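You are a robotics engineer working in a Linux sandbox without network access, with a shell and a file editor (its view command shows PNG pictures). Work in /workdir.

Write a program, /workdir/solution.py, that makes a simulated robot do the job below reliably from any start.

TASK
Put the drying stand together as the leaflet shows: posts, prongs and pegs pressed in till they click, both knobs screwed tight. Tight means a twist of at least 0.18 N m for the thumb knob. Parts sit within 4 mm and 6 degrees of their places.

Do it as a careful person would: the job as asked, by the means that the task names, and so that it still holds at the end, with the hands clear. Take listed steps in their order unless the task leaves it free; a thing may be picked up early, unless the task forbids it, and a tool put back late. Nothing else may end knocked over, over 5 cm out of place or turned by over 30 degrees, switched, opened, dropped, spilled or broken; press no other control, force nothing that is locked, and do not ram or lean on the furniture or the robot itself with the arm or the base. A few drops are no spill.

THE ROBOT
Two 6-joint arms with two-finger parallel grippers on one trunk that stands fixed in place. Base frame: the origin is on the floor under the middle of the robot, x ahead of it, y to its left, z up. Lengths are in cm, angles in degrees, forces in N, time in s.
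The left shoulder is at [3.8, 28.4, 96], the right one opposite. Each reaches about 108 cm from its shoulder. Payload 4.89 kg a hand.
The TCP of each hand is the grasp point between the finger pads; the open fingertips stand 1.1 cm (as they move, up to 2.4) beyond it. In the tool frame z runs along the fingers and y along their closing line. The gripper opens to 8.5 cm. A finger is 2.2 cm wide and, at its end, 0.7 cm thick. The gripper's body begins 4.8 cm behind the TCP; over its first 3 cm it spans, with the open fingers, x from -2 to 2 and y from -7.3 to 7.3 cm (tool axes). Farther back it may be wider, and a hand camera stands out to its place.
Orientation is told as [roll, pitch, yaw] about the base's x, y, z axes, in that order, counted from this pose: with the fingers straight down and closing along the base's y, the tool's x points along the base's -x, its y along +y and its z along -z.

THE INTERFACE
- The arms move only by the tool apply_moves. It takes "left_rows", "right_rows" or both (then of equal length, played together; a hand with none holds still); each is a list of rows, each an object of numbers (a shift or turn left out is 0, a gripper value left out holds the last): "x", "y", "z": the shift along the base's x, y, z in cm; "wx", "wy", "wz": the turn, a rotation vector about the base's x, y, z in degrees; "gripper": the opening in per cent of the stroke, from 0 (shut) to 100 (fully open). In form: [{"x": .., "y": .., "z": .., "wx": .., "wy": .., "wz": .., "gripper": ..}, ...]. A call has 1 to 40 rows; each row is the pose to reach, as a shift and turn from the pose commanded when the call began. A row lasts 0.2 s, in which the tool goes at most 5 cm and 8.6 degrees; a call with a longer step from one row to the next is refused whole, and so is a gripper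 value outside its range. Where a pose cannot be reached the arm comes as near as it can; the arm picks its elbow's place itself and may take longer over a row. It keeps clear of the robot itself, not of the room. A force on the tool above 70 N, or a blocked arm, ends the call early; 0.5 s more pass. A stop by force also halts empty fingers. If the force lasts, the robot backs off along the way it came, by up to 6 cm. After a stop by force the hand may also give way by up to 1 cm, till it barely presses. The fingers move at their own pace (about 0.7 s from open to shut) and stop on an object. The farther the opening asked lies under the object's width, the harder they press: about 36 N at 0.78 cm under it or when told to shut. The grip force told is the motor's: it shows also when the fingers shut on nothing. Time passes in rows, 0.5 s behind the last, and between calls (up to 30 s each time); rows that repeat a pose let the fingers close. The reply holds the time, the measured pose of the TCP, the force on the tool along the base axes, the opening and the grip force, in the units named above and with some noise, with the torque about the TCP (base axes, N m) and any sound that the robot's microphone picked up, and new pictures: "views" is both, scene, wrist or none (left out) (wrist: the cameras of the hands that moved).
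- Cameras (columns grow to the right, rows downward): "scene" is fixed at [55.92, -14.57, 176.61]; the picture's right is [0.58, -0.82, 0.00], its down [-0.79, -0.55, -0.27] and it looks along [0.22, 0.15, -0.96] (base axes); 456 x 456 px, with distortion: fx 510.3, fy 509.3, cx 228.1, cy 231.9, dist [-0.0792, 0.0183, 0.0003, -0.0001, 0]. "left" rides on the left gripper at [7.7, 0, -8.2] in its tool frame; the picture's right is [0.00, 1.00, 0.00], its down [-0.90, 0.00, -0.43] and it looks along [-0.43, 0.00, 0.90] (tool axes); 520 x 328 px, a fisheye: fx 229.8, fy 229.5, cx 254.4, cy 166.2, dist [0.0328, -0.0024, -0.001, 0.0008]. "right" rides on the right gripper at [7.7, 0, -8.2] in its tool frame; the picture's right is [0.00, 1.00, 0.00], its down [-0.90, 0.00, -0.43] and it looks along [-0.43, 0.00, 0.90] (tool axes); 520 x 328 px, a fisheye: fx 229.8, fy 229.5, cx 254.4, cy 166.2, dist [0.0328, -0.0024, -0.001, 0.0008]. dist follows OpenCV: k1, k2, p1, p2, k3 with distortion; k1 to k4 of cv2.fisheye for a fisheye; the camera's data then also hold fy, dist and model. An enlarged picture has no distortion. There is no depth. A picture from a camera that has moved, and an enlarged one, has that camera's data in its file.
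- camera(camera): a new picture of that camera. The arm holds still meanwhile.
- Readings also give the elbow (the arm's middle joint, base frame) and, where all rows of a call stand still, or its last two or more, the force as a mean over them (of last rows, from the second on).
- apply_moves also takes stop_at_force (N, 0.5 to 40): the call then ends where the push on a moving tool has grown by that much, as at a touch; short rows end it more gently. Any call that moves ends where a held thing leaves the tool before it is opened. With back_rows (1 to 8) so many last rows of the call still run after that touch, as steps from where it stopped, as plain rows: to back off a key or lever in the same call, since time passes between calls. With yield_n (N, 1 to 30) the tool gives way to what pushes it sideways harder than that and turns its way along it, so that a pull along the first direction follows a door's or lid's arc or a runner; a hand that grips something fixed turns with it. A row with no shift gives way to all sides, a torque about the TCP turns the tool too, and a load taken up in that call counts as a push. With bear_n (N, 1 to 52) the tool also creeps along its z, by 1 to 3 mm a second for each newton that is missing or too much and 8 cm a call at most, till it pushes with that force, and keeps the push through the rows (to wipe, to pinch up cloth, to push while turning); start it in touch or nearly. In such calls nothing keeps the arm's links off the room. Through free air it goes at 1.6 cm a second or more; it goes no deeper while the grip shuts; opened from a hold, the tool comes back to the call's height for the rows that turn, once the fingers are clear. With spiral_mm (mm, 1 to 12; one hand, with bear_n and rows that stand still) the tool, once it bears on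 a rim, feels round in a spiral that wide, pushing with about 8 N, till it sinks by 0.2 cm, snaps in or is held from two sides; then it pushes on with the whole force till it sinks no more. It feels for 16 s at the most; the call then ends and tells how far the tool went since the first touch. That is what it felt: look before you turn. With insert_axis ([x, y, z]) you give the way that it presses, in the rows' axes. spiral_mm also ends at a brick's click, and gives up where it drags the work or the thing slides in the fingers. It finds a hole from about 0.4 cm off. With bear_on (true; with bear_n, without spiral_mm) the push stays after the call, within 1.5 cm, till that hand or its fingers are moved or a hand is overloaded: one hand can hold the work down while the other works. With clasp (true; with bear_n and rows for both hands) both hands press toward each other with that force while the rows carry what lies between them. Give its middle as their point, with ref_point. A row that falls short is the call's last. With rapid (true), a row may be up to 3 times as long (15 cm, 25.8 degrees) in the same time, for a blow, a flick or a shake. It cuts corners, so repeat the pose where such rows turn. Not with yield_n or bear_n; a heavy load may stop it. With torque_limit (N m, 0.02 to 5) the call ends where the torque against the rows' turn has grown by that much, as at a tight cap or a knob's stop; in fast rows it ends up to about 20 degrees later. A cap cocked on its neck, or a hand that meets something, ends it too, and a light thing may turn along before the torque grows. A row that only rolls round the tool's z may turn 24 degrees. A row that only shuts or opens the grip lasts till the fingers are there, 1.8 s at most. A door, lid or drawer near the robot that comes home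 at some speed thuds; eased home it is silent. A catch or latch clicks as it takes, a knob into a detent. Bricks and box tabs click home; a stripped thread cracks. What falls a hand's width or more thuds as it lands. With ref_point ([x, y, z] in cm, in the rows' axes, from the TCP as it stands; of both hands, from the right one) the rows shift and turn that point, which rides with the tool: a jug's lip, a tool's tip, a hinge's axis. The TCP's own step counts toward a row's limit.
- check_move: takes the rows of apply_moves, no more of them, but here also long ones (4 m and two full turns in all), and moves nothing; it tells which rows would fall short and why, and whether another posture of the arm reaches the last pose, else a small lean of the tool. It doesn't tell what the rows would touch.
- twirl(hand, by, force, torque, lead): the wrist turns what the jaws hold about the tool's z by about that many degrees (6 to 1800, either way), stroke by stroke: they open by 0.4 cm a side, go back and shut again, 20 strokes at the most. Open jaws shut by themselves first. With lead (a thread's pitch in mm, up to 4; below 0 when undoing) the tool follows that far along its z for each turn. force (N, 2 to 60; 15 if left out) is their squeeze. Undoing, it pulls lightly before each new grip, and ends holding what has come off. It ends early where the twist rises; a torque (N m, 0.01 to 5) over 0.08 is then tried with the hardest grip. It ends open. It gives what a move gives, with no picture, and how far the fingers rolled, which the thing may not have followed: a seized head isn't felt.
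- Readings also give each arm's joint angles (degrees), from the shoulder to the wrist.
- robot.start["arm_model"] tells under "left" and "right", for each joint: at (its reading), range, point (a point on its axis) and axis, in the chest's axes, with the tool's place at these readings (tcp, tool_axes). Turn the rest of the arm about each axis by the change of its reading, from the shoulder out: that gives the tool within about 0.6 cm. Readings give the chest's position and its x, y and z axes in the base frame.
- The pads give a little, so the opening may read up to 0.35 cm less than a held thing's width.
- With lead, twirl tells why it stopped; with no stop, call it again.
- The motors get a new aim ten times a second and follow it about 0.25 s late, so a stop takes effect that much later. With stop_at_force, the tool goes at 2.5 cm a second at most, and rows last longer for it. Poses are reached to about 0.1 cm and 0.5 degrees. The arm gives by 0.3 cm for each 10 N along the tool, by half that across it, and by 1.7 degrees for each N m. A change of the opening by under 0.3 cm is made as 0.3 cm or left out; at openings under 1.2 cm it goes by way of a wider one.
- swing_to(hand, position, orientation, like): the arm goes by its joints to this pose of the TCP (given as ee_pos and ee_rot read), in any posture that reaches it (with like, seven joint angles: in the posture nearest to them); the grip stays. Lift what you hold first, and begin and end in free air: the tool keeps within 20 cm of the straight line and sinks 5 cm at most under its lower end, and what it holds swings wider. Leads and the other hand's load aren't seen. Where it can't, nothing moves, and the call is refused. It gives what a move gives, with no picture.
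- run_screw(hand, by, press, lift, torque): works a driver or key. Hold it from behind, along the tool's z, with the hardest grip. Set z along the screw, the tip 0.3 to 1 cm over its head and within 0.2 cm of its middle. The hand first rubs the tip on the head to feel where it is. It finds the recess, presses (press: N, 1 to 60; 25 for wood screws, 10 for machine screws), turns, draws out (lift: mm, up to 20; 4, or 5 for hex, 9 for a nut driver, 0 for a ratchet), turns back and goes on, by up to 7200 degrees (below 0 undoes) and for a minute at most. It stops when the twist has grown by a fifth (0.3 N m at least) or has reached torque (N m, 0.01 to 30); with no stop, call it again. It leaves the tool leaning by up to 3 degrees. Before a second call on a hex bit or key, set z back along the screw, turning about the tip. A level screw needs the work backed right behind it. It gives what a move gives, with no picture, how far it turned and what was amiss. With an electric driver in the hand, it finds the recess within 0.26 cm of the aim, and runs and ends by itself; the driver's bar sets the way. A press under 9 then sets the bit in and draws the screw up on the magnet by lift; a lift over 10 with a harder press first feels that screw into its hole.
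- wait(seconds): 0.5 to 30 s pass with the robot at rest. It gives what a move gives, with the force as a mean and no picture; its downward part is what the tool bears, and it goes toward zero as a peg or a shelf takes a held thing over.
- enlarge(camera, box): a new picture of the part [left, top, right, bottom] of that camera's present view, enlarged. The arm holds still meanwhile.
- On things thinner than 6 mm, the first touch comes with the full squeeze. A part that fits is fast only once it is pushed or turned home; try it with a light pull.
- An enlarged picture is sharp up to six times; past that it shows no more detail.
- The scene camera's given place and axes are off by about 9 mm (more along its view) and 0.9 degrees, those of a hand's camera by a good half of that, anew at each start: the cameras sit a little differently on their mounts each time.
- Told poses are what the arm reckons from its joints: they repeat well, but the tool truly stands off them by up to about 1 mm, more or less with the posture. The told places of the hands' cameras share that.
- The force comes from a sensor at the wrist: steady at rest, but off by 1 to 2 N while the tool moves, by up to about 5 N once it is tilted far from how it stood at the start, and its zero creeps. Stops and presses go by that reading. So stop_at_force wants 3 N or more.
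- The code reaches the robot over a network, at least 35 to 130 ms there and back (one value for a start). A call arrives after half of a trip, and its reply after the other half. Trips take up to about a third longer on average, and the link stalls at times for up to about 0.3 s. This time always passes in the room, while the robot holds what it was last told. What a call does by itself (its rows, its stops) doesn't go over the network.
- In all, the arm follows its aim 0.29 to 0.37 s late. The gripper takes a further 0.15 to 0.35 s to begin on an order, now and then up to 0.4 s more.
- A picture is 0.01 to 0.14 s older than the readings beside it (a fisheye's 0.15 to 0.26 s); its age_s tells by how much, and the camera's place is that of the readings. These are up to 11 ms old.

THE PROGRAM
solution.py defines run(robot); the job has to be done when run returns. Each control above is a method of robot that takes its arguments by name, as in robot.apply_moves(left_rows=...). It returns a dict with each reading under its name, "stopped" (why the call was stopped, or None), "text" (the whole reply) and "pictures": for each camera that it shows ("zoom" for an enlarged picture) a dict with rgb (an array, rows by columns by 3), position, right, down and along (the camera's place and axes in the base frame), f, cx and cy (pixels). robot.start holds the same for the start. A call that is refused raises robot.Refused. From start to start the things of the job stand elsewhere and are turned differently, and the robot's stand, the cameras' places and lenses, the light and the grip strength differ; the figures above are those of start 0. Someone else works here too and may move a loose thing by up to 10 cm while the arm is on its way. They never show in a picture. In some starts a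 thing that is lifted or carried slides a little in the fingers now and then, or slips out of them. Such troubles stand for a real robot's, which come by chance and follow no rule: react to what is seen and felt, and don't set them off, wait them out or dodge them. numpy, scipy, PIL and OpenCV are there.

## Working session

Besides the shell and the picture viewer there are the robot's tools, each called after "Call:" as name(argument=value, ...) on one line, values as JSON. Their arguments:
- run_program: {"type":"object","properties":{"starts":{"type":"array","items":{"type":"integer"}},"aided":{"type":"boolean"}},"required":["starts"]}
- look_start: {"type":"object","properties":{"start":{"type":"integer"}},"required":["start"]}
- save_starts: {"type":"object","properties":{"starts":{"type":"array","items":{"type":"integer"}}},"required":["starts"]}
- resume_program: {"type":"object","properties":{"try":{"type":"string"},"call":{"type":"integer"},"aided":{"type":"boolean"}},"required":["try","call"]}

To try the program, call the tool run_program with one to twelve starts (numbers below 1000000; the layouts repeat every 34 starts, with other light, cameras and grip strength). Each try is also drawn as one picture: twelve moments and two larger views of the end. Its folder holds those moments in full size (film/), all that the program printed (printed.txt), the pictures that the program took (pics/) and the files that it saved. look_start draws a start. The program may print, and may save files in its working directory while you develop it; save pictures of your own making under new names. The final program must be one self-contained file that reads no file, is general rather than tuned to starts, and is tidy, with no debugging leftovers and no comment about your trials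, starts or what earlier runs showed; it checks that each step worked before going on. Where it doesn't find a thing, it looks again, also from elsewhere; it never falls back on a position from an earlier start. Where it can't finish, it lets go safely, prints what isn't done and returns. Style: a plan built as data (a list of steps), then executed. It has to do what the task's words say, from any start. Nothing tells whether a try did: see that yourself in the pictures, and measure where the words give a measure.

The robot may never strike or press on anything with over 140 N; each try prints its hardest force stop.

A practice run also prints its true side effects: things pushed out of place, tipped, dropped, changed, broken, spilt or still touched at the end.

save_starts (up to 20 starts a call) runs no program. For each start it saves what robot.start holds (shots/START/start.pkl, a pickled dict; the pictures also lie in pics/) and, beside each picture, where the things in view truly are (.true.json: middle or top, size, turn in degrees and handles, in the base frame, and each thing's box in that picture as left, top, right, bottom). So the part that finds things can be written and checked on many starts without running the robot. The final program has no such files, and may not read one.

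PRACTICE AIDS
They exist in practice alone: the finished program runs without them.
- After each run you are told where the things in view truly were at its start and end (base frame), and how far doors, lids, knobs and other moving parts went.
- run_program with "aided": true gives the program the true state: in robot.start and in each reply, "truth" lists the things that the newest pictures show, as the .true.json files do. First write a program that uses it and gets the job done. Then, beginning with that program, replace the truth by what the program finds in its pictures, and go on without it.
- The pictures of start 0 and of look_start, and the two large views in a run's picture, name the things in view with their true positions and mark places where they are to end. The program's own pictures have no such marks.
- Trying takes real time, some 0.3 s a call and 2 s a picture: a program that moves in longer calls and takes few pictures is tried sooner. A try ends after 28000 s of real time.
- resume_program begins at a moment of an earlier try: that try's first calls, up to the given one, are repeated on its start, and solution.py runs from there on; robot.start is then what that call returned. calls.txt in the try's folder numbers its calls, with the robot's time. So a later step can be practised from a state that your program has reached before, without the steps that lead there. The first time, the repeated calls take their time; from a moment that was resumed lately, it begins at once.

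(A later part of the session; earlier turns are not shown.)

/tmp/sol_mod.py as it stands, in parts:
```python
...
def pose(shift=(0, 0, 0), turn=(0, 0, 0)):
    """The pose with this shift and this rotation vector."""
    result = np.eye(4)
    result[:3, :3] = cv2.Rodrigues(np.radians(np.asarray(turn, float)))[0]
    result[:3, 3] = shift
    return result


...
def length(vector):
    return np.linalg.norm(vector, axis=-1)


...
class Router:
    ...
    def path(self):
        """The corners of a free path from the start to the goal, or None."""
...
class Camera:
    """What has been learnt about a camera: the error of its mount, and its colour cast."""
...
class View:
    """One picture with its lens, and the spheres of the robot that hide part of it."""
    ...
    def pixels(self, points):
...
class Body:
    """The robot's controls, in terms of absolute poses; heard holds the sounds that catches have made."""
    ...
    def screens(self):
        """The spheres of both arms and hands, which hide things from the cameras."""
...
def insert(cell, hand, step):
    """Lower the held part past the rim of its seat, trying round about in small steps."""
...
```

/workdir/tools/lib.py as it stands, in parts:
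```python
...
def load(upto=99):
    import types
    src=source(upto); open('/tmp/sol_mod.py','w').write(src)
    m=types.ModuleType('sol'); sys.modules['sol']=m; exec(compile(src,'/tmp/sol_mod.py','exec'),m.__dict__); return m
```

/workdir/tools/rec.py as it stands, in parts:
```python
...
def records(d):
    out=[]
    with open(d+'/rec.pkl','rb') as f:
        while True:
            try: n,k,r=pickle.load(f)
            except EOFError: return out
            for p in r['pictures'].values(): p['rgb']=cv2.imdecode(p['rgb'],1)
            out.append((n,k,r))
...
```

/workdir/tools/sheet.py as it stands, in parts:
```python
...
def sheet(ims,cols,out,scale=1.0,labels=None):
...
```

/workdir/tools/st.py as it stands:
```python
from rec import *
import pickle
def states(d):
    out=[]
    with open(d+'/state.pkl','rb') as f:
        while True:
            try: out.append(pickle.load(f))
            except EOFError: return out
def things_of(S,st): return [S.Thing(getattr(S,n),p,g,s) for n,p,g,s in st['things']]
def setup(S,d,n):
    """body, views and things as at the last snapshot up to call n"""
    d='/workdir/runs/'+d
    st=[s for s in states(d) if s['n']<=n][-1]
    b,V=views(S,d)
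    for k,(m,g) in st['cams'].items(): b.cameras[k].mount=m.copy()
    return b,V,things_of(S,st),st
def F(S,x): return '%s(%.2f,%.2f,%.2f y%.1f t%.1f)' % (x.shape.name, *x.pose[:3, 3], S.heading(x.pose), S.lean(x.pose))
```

View /workdir/pics/sheet.png

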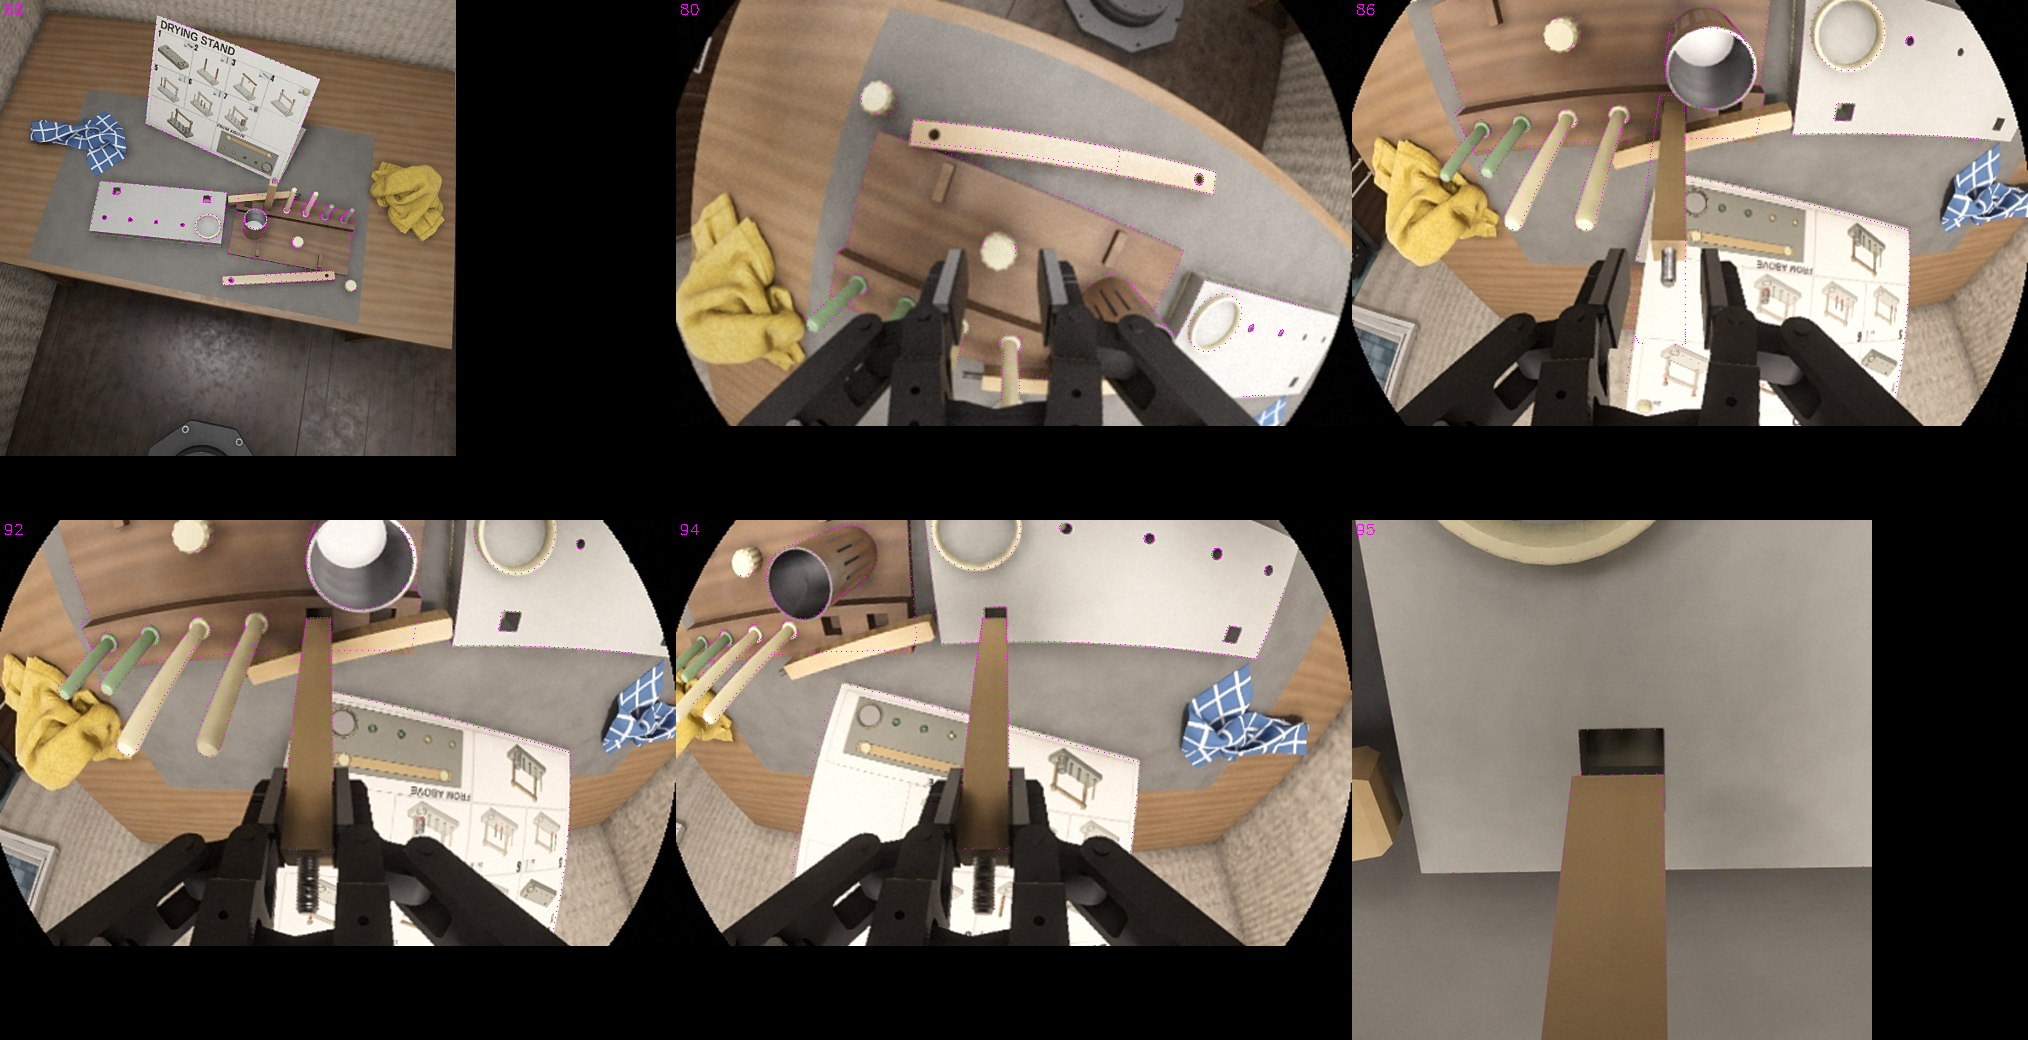

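```bash
cd /workdir; for s in 68 73 75 76 78 79 82 84 86 89 91; do echo "== $s: $(grep -m1 'found base' runs/023_start$s/log.txt | cut -d' ' -f4-6) $(grep -m1 'found board' runs/023_start$s/log.txt | cut -d' ' -f4)"; grep -E "DROPPED|TROUBLE|FAILED|odd" runs/023_start$s/log.txt | grep -v "TROUBLE dropped" | grep -v "odd \[\]" | awk '{k=$0; sub(/^[0-9]+ t[0-9]+ +/,"",k); if(k!=l) printf "%s:%s | ", $1, k; l=k} /FAILED/{exit}' | sed 's/TROUBLE //g' | cut -c1-700; echo; done
```

```text
== 68: base(81.36,21.44,74.00 y-90.8 t0.0) board(82.40,-16.57,74.00
91:the post does not go in | 124:DROPPED post 2 10 | 145:no way to take the post to its place | 185:FAILED post 2 no way to take the post to its place | 

== 73: base(80.43,26.60,74.00 y-172.8 t0.0) board(82.49,-11.51,74.00
88:DROPPED post 2 6 | 92:odd [post[91.6, 24.3, 78.3] y-179 t90] | 116:no way to take the post to its place | 119:odd [post[91.6, 24.3, 78.3] y-179 t90] | 143:no way to take the post to its place | 146:odd [post[91.6, 24.3, 78.3] y-179 t90] | 163:no way to take the post to its place | 163:FAILED post 2 no way to take the post to its place | 

== 75: base(79.83,13.79,74.00 y-176.3 t0.0) board(82.41,-21.64,74.00
98:DROPPED post 2 6 | 102:odd [post[91.3, 11.6, 78.3] y-150 t90] | 118:no way to take the post to its place | 121:odd [post[91.3, 11.6, 78.3] y-150 t90] | 137:no way to take the post to its place | 140:odd [post[91.3, 11.6, 78.3] y-150 t90] | 156:no way to take the post to its place | 156:FAILED post 2 no way to take the post to its place | 

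== 76: base(83.33,25.64,74.00 y-90.9 t0.0) board(82.61,-11.37,74.00
216:the knob does not catch its thread | 313:DROPPED knob 2 8 | 317:odd [knob[80.2, -24.4, 76.2] y15 t90] | 340:the fingers have missed the knob | 343:odd [knob[80.3, -24.4, 76.2] y15 t90] | 359:the knob is not where it was | 362:odd [knob[80.3, -24.4, 76.2] y15 t90] | 489:the knob does not catch its thread | 489:FAILED knob 2 the knob does not catch its thread | 

== 78: base(87.87,14.34,74.00 y-90.4 t0.0) board(87.63,-21.36,74.00
5:odd [rail[75.1, -21.7, 75.0] y102 t26] | 61:DROPPED post 1 11 | 64:odd [rail[75.1, -21.7, 75.0] y102 t26 post[89.1, -14.5, 77.0] y-150 t83] | 213:no way to take the post to its place | 216:odd [rail[75.0, -21.7, 75.0] y102 t25 post[94.1, -9.0, 84.3] y-90 t10 post[88.9, -14.5, 76.8] y-98 t83] | 250:no way to take the post to its place | 253:odd [rail[75.0, -21.7, 75.0] y102 t25 post[94.1, -9.0, 84.3] y-90 t10 post[88.9, -14.5, 76.8] y-98 t83] | 447:the post is nowhere to be seen | 447:FAILED post 1 the post is nowhere to be seen | 

== 79: base(81.31,16.05,74.00 y-92.9 t0.0) board(82.36,-21.47,74.00
196:DROPPED knob 2 10 | 200:odd [knob[79.7, -2.6, 75.8] y-57 t126] | 224:no way to take the knob to its place | 227:odd [knob[79.7, -2.6, 75.8] y-57 t126] | 251:no way to take the knob to its place | 254:odd [knob[79.7, -2.6, 75.8] y-57 t126] | 275:the part has slipped out of the fingers | 275:FAILED knob 2 the part has slipped out of the fingers | 

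== 82: base(75.35,34.52,74.00 y-69.7 t0.0) board(82.61,-1.41,74.00
88:DROPPED post 2 7 | 91:odd [post[83.5, 16.0, 74.9] y77 t90] | 148:the base is not where it was | 152:odd [post[35.4, 47.0, 102.2] y0 t118] | 198:the post does not go in | 236:FAILED post 2 the post does not go in | 

== 84: base(79.00,24.78,74.00 y-87.4 t0.0) board(82.39,-11.63,74.00
62:DROPPED post 1 7 | 66:odd [post[83.5, 11.0, 81.5] y-87 t47] | 137:the post does not go in | 229:DROPPED post 2 9 | 233:odd [post[88.5, 32.0, 74.9] y91 t90] | 250:no way to take the post to its place | 253:odd [post[88.5, 32.0, 74.9] y91 t90] | 270:no way to take the post to its place | 273:odd [post[88.5, 32.0, 74.9] y91 t90] | 290:no way to take the post to its place | 290:FAILED post 2 no way to take the post to its place | 

== 86: base(79.24,27.54,74.00 y88.9 t0.0) board(82.39,-11.66,74.00
66:DROPPED post 1 7 | 182:the post does not go in | 245:FAILED post 1 the post does not go in | 

== 89: base(83.43,29.85,74.00 y-90.0 t0.0) board(82.38,-6.68,74.00
88:the board is not where it was | 160:DROPPED post 2 11 | 163:odd [post[93.8, 14.6, 78.1] y-83 t93] | 194:no way to take the post to its place | 197:odd [post[93.8, 14.6, 78.1] y-83 t93] | 370:DROPPED knob 2 6 | 499:DROPPED peg 1 7 | 503:odd [peg[63.1, 1.0, 74.8] y-35 t92] | 591:DROPPED holder 5 | 595:odd [holder[41.7, 46.7, 102.8] y-79 t13] | 604:the holder keeps sliding in the fingers | 624:FAILED holder the holder keeps sliding in the fingers | 

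== 91: base(80.88,23.40,74.00 y-84.9 t0.0) board(82.33,-11.58,74.00
62:DROPPED post 1 9 | 66:odd [post[89.8, -2.9, 77.5] y-164 t90] | 131:the post does not go in | 211:FAILED post 1 the post does not go in | 
```

```bash
cd /workdir/tools; cat > t42.py <<'E'
# crops of the scene picture after every drop
from st import *
import re
S=load(); ims=[]; lab=[]
for s in (68,73,75,76,78,79,82,84,86,89,91):
    d=f'/workdir/runs/023_start{s}'; drops=[(int(l.split()[0]),' '.join(l.split()[3:-1])) for l in open(d+'/log.txt') if 'DROPPED' in l]
    R=records(d); rb=type('R',(),{'start':R[0][2]}); b=S.Body(rb)
    for n,name in drops:
        if not any(name.startswith(a) for a in sys.argv[1:]): continue
        i=next((i for i in range(n,min(n+30,len(R))) if 'scene' in R[i][2]['pictures']),None)
        if i is None: continue
        p=R[i][2]['pictures']['scene']; v=S.View(p,S.Camera(),b.screens())
        T=[o for o in R[i][2]['truth'] if o['name'].endswith(name.split()[0])]
        T.sort(key=lambda o:-o.get('tilt',0)); 
        c=v.pixels(np.array(T[0]['centre'] if T and T[0].get('tilt',0)>8 else (82,10,76.))).astype(int); h=90 if T and T[0].get('tilt',0)>8 else 200
        x,y=np.clip(c,h,456-h); ims.append(cv2.resize(p['rgb'][y-h:y+h,x-h:x+h],(330,330),interpolation=cv2.INTER_CUBIC)); lab.append(f'{s} {name} @{n} '+(str(T[0]['centre']) if T else ''))
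sheet(ims,5,'/workdir/pics/sheet.png',1,lab)
E
python t42.py post prong peg
```

```text
(no output)
```

View /workdir/pics/sheet.png

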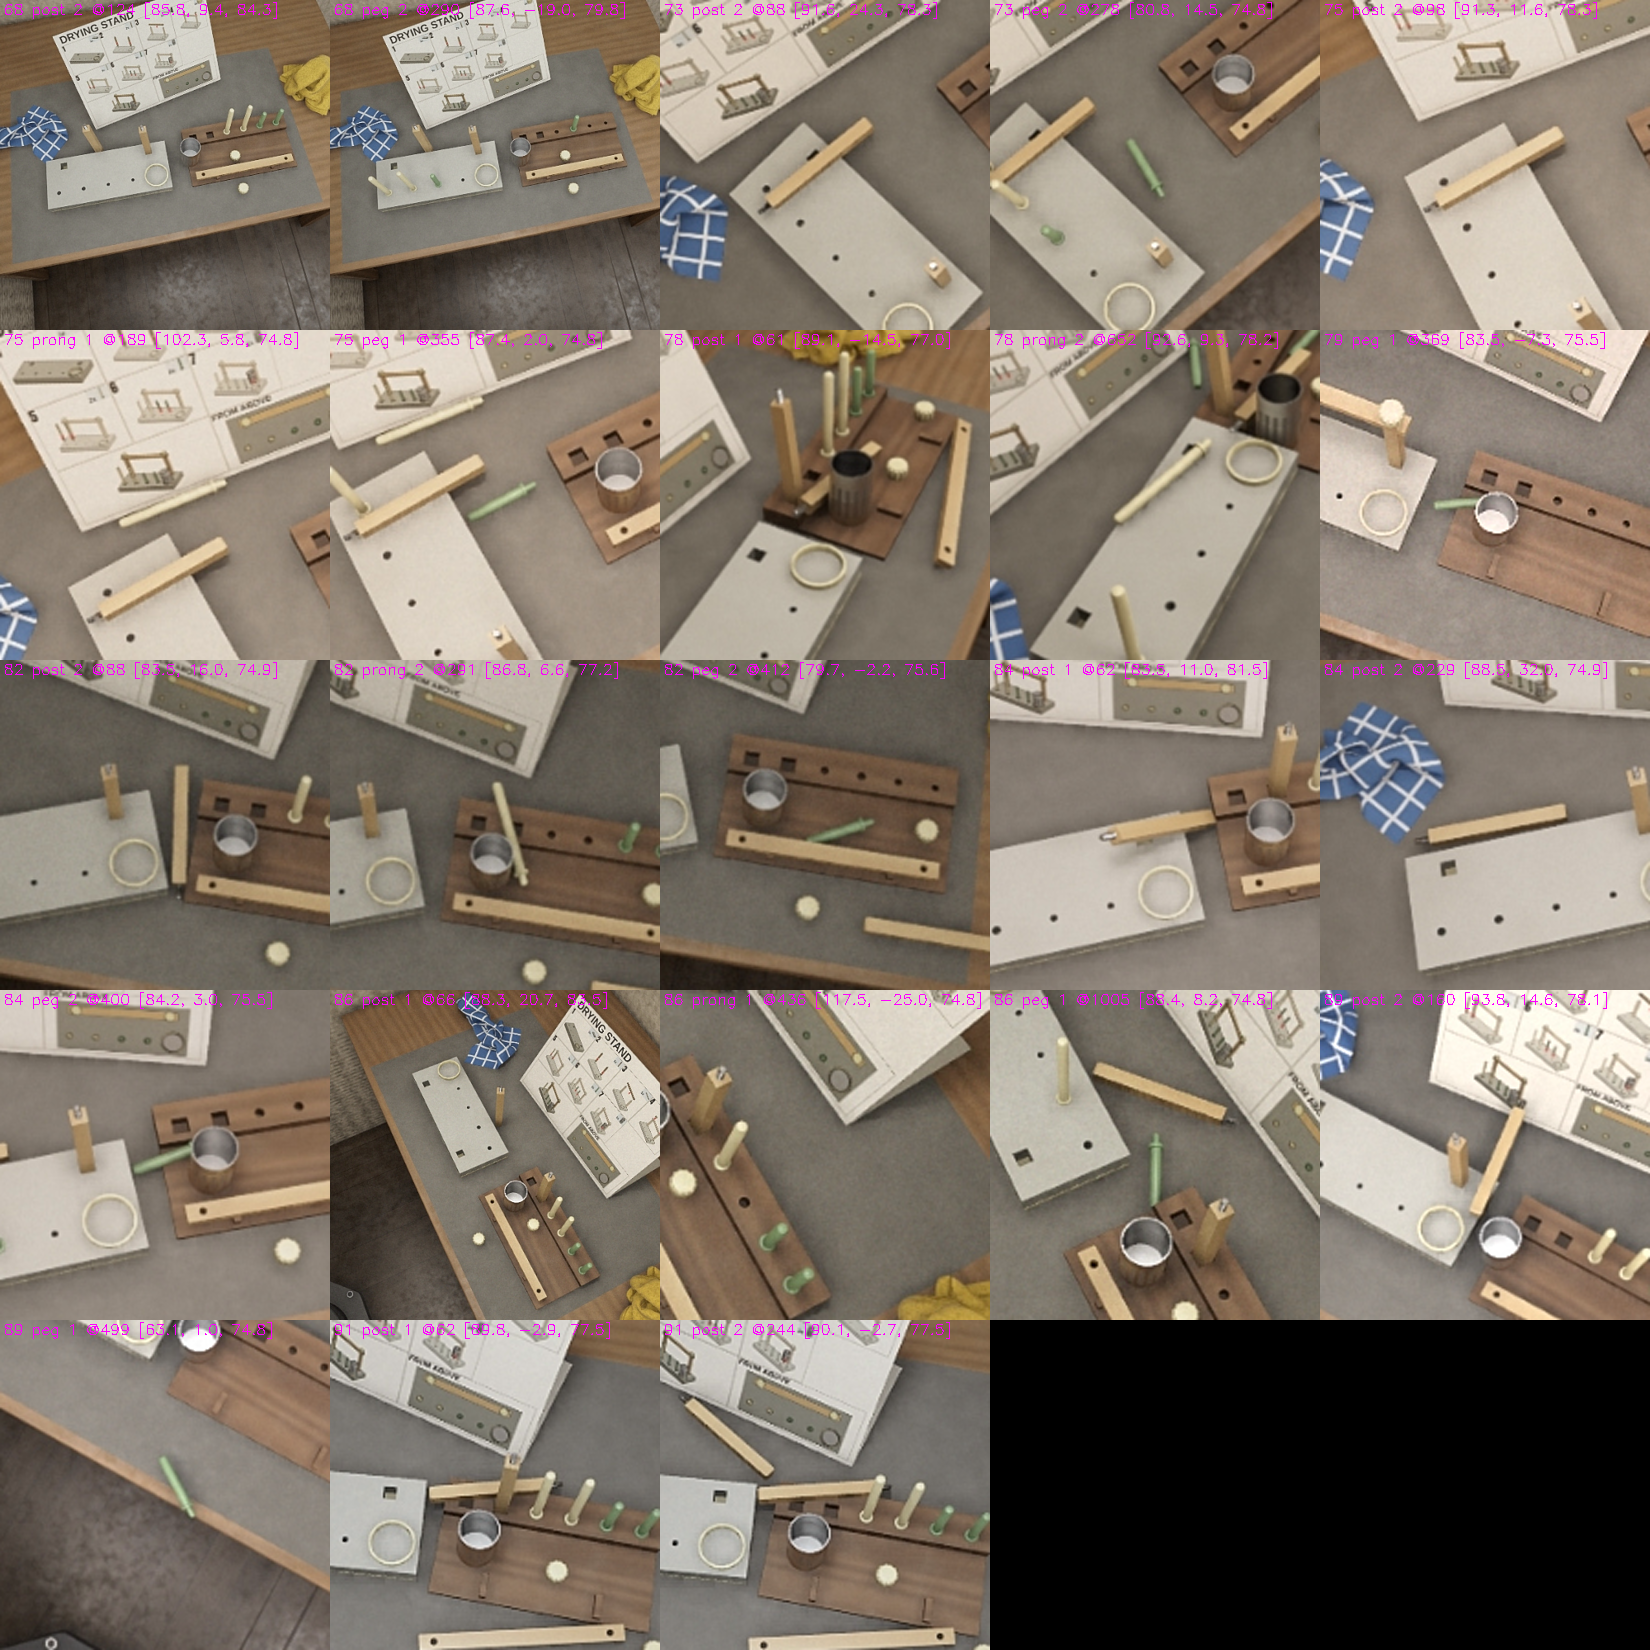

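```bash
cd /workdir/tools; cat > cases.py <<'E'
# collect every planning situation with a fallen part from run 023 -> pics/cases.pkl
from st import *
import re
S=load(); out=[]
pat=re.compile(r'(\w+)\(([-\d.]+),([-\d.]+),([-\d.]+) y([-\d.]+) t([-\d.]+)\)')
def thing(m):
    n=m[0].upper(); x,y,z,yaw,t=map(float,m[1:]); return n,S.pose((x,y,z),(0,0,yaw))@S.pose(turn=(t,0,0))
for s in (68,73,75,76,78,79,82,84,86,89,91):
    d=f'/workdir/runs/023_start{s}'; ST=states(d); lines=open(d+'/log.txt').read().split('\n'); seen=[]
    for l in lines:
        if ' relay ' in l:
            n=int(l.split()[0]); name,P=thing(pat.findall(l)[0])
            if any(S.length(P[:3,3]-q)<2 for q in seen): continue
            seen.append(P[:3,3]); st=[t for t in ST if t['n']<=n and t['tag']!='load'][-1]
            # things: the fullest later-or-earlier snapshot
            T=[t for i,t in enumerate(st['things']) if t[2] is None]
            if not any(t[0]=='BOARD' for t in T):
                st0=[t for t in ST if t['n']<=n and any(u[0]=='BOARD' for u in t['things'])][-1]
                T+=[t for t in st0['things'] if t[2] is None and t[3] is None and t[0] in('BOARD','POST','PRONG','PEG')]
            T=[t for t in T if not(t[0]==name and S.length(t[1][:3,3]-P[:3,3])<3)]
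            out.append((f'{s}@{n}',st['tag'],name,P,T,'None' not in l)); print(s,n,st['tag'],l.split('relay')[1][:60],len(T))
pickle.dump(out,open('/workdir/pics/cases.pkl','wb'))
E
python cases.py
```

```text
68 145 post 2  post(76.45,-21.75,75.70 y-179.9 t90.0) None 0.5s 12
68 185 post 2  post(76.00,-19.54,76.70 y179.9 t90.0) None 0.6s 12
68 1004 peg 2  peg(99.04,19.09,75.02 y12.8 t92.4) None 0.5s 6
73 116 post 2  post(76.31,2.53,76.12 y0.3 t90.3) None 0.5s 12
73 143 post 2  post(75.96,-8.42,76.70 y0.1 t90.0) None 0.4s 12
75 118 post 2  post(76.02,-15.96,76.70 y0.0 t90.0) None 0.5s 12
75 137 post 2  post(76.01,-27.05,76.70 y-180.0 t90.0) None 0.4s 12
75 156 post 2  post(75.99,-7.67,76.70 y0.0 t90.0) None 0.4s 12
75 215 prong 1  prong(101.78,-1.86,75.02 y175.7 t91.3) None 0.4s 12
75 759 holder  holder(102.72,-21.02,76.70 y174.6 t90.0) None 0.4s 12
76 330 knob 2  knob(80.37,-23.83,75.28 y0.1 t19.5) [right 1.03 knob(68.00, 12
78 213 post 1  post(76.76,-29.81,75.36 y-167.5 t89.9) None 0.5s 12
78 213 post 1  post(90.22,-6.90,77.57 y-8.4 t96.9) None 0.4s 12
78 523 post 2  post(77.42,-32.85,75.31 y-167.8 t89.7) None 0.4s 12
78 565 post 2  post(73.73,-15.89,75.35 y12.2 t90.0) None 0.4s 12
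79 224 knob 2  knob(78.41,-2.77,75.46 y100.9 t90.0) None 0.8s 12
79 389 peg 1  peg(84.93,-11.82,76.85 y-159.5 t101.3) None 0.9s 12
79 495 holder  holder(81.23,-11.52,74.80 y-3.1 t0.0) None 16.8s 12
82 108 post 2  post(76.12,14.91,74.90 y98.2 t90.0) [left 1.81 post(68.00,- 12
82 317 prong 2  prong(79.77,3.64,77.58 y112.6 t91.3) [left 2.64 prong(68.00 12
84 250 post 2  post(88.65,22.47,74.90 y-178.7 t90.0) None 0.4s 12
84 427 peg 2  peg(85.04,-1.72,75.80 y-169.2 t92.4) [left 3.12 peg(68.00,7 12
89 194 post 2  post(88.79,14.06,78.41 y96.9 t93.3) None 0.1s 12
89 236 post 2  post(84.45,13.50,78.75 y97.0 t93.4) [left 3.45 post(68.00,1 12
91 82 post 1  post(68.96,-6.88,75.24 y13.4 t88.8) None 0.5s 12
```

```bash
cd /workdir/tools; python t42.py knob holder rail; for s in 68 73 75 76 78 79 82 84 86 89 91; do echo $s $(tail -3 ../runs/023_start$s/printed.txt | grep -o "^!\?po1.*" | cut -c1-150); done
```

```text
68 po1:219 !po2*:187 pr1:81 pr2:47 pe1:44 !pe2*:1622 !hor*:1988
73 po1:168 !po2*:221 pr1:86 pr2:43 pe1:52 pe2*:192 hor:48
75 po1:181 !po2*:173 pr1*:179 !pr2*:199 !pe1*:390 !pe2:345 !hor*:486
76
78
79 po1:212 po2:63 ral:59 kn1:109 !kn2*:213 pr1:98 pr2:48 pe1*:118 !pe2:151 hor*:130
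82 po1:170 !po2*:340 pr1:49 pr2*:197 pe1:52 !pe2*:288 hor:40
84 po1*:475 !po2*:182 pr1:83 pr2:47 pe1:50 pe2*:298 hor*:46
86 !po1*:505 !po2:280 !pr1*:1188 pr2:179 !pe1*:286 !pe2:329 hor*:181
89 po1:336 po2*:306 ral:43 kn1:94 kn2*:145 pr1:47 pr2:46 pe1*:129 pe2:43 !hor*:57
91
```

View /workdir/pics/sheet.png

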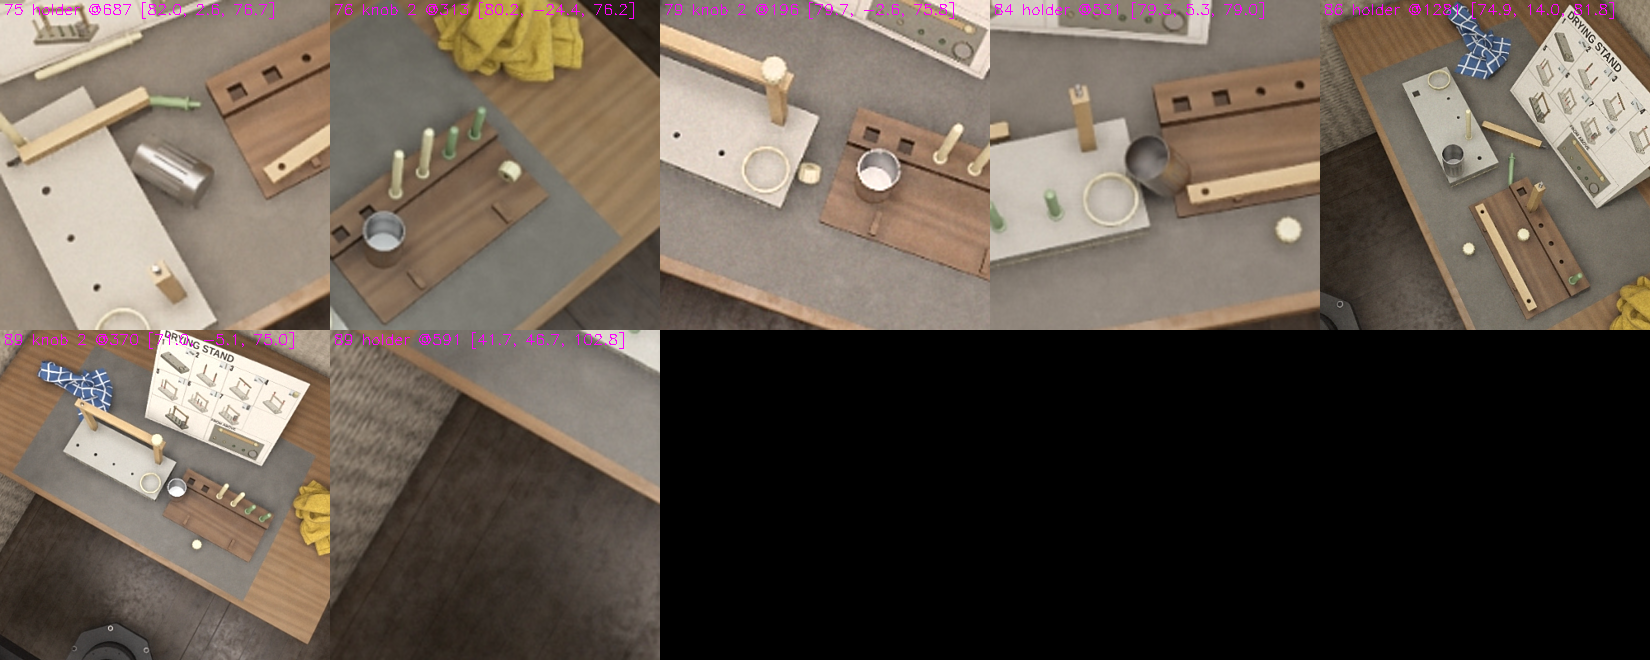

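```bash
cd /workdir; cp -r src src_ctx7; python - <<'E'
import sys; sys.path.insert(0,'/workdir/tools')
from ed import *
import inspect,ed; print(inspect.getsource(ed))
E
cd tools; cat > t43.py <<'E'
from st import *
S=load(); ims=[]
for s,n in ((75,687),(68,280),(79,369),(73,88),(84,531),(78,61)):
    R=records(f'/workdir/runs/023_start{s}'); b=S.Body(type('R',(),{'start':R[0][2]}))
    I=[i for i in range(1,len(R)) if 'scene' in R[i][2]['pictures']]; i=[i for i in I if i>=n][0]
    c=S.Camera(); a,v=[S.View(R[k][2]['pictures']['scene'],c,b.screens()) for k in (I[0],i)]
    d=S.length(cv2.GaussianBlur((a.hues-v.hues)*np.float32((3,3,1)),(0,0),1.2)); print(np.percentile(d,[50,90,95]))
    ims.append(np.uint8(np.clip(np.dstack([d]*3)*500,0,255)))
sheet(ims,3,'/workdir/pics/sheet.png',1)
E
python t43.py
```

```text
def sub(path, old, new):
    path='/workdir/src/'+path; s=open(path).read(); assert s.count(old)==1,(path,s.count(old),old); open(path,'w').write(s.replace(old,new))
def between(path,a,b,new):
    path='/workdir/src/'+path; s=open(path).read(); i=s.index(a); j=s.index(b,i) if b else len(s); open(path,'w').write(s[:i]+new+s[j:])

[0.03016565 0.08778821 0.19325659]
[0.03272374 0.07345742 0.09857506]
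[0.05253278 0.12067332 0.18610057]
[0.02722074 0.07304616 0.10520094]
[0.02380494 0.07019022 0.13769186]
[0.02275832 0.0721026  0.10957477]
```

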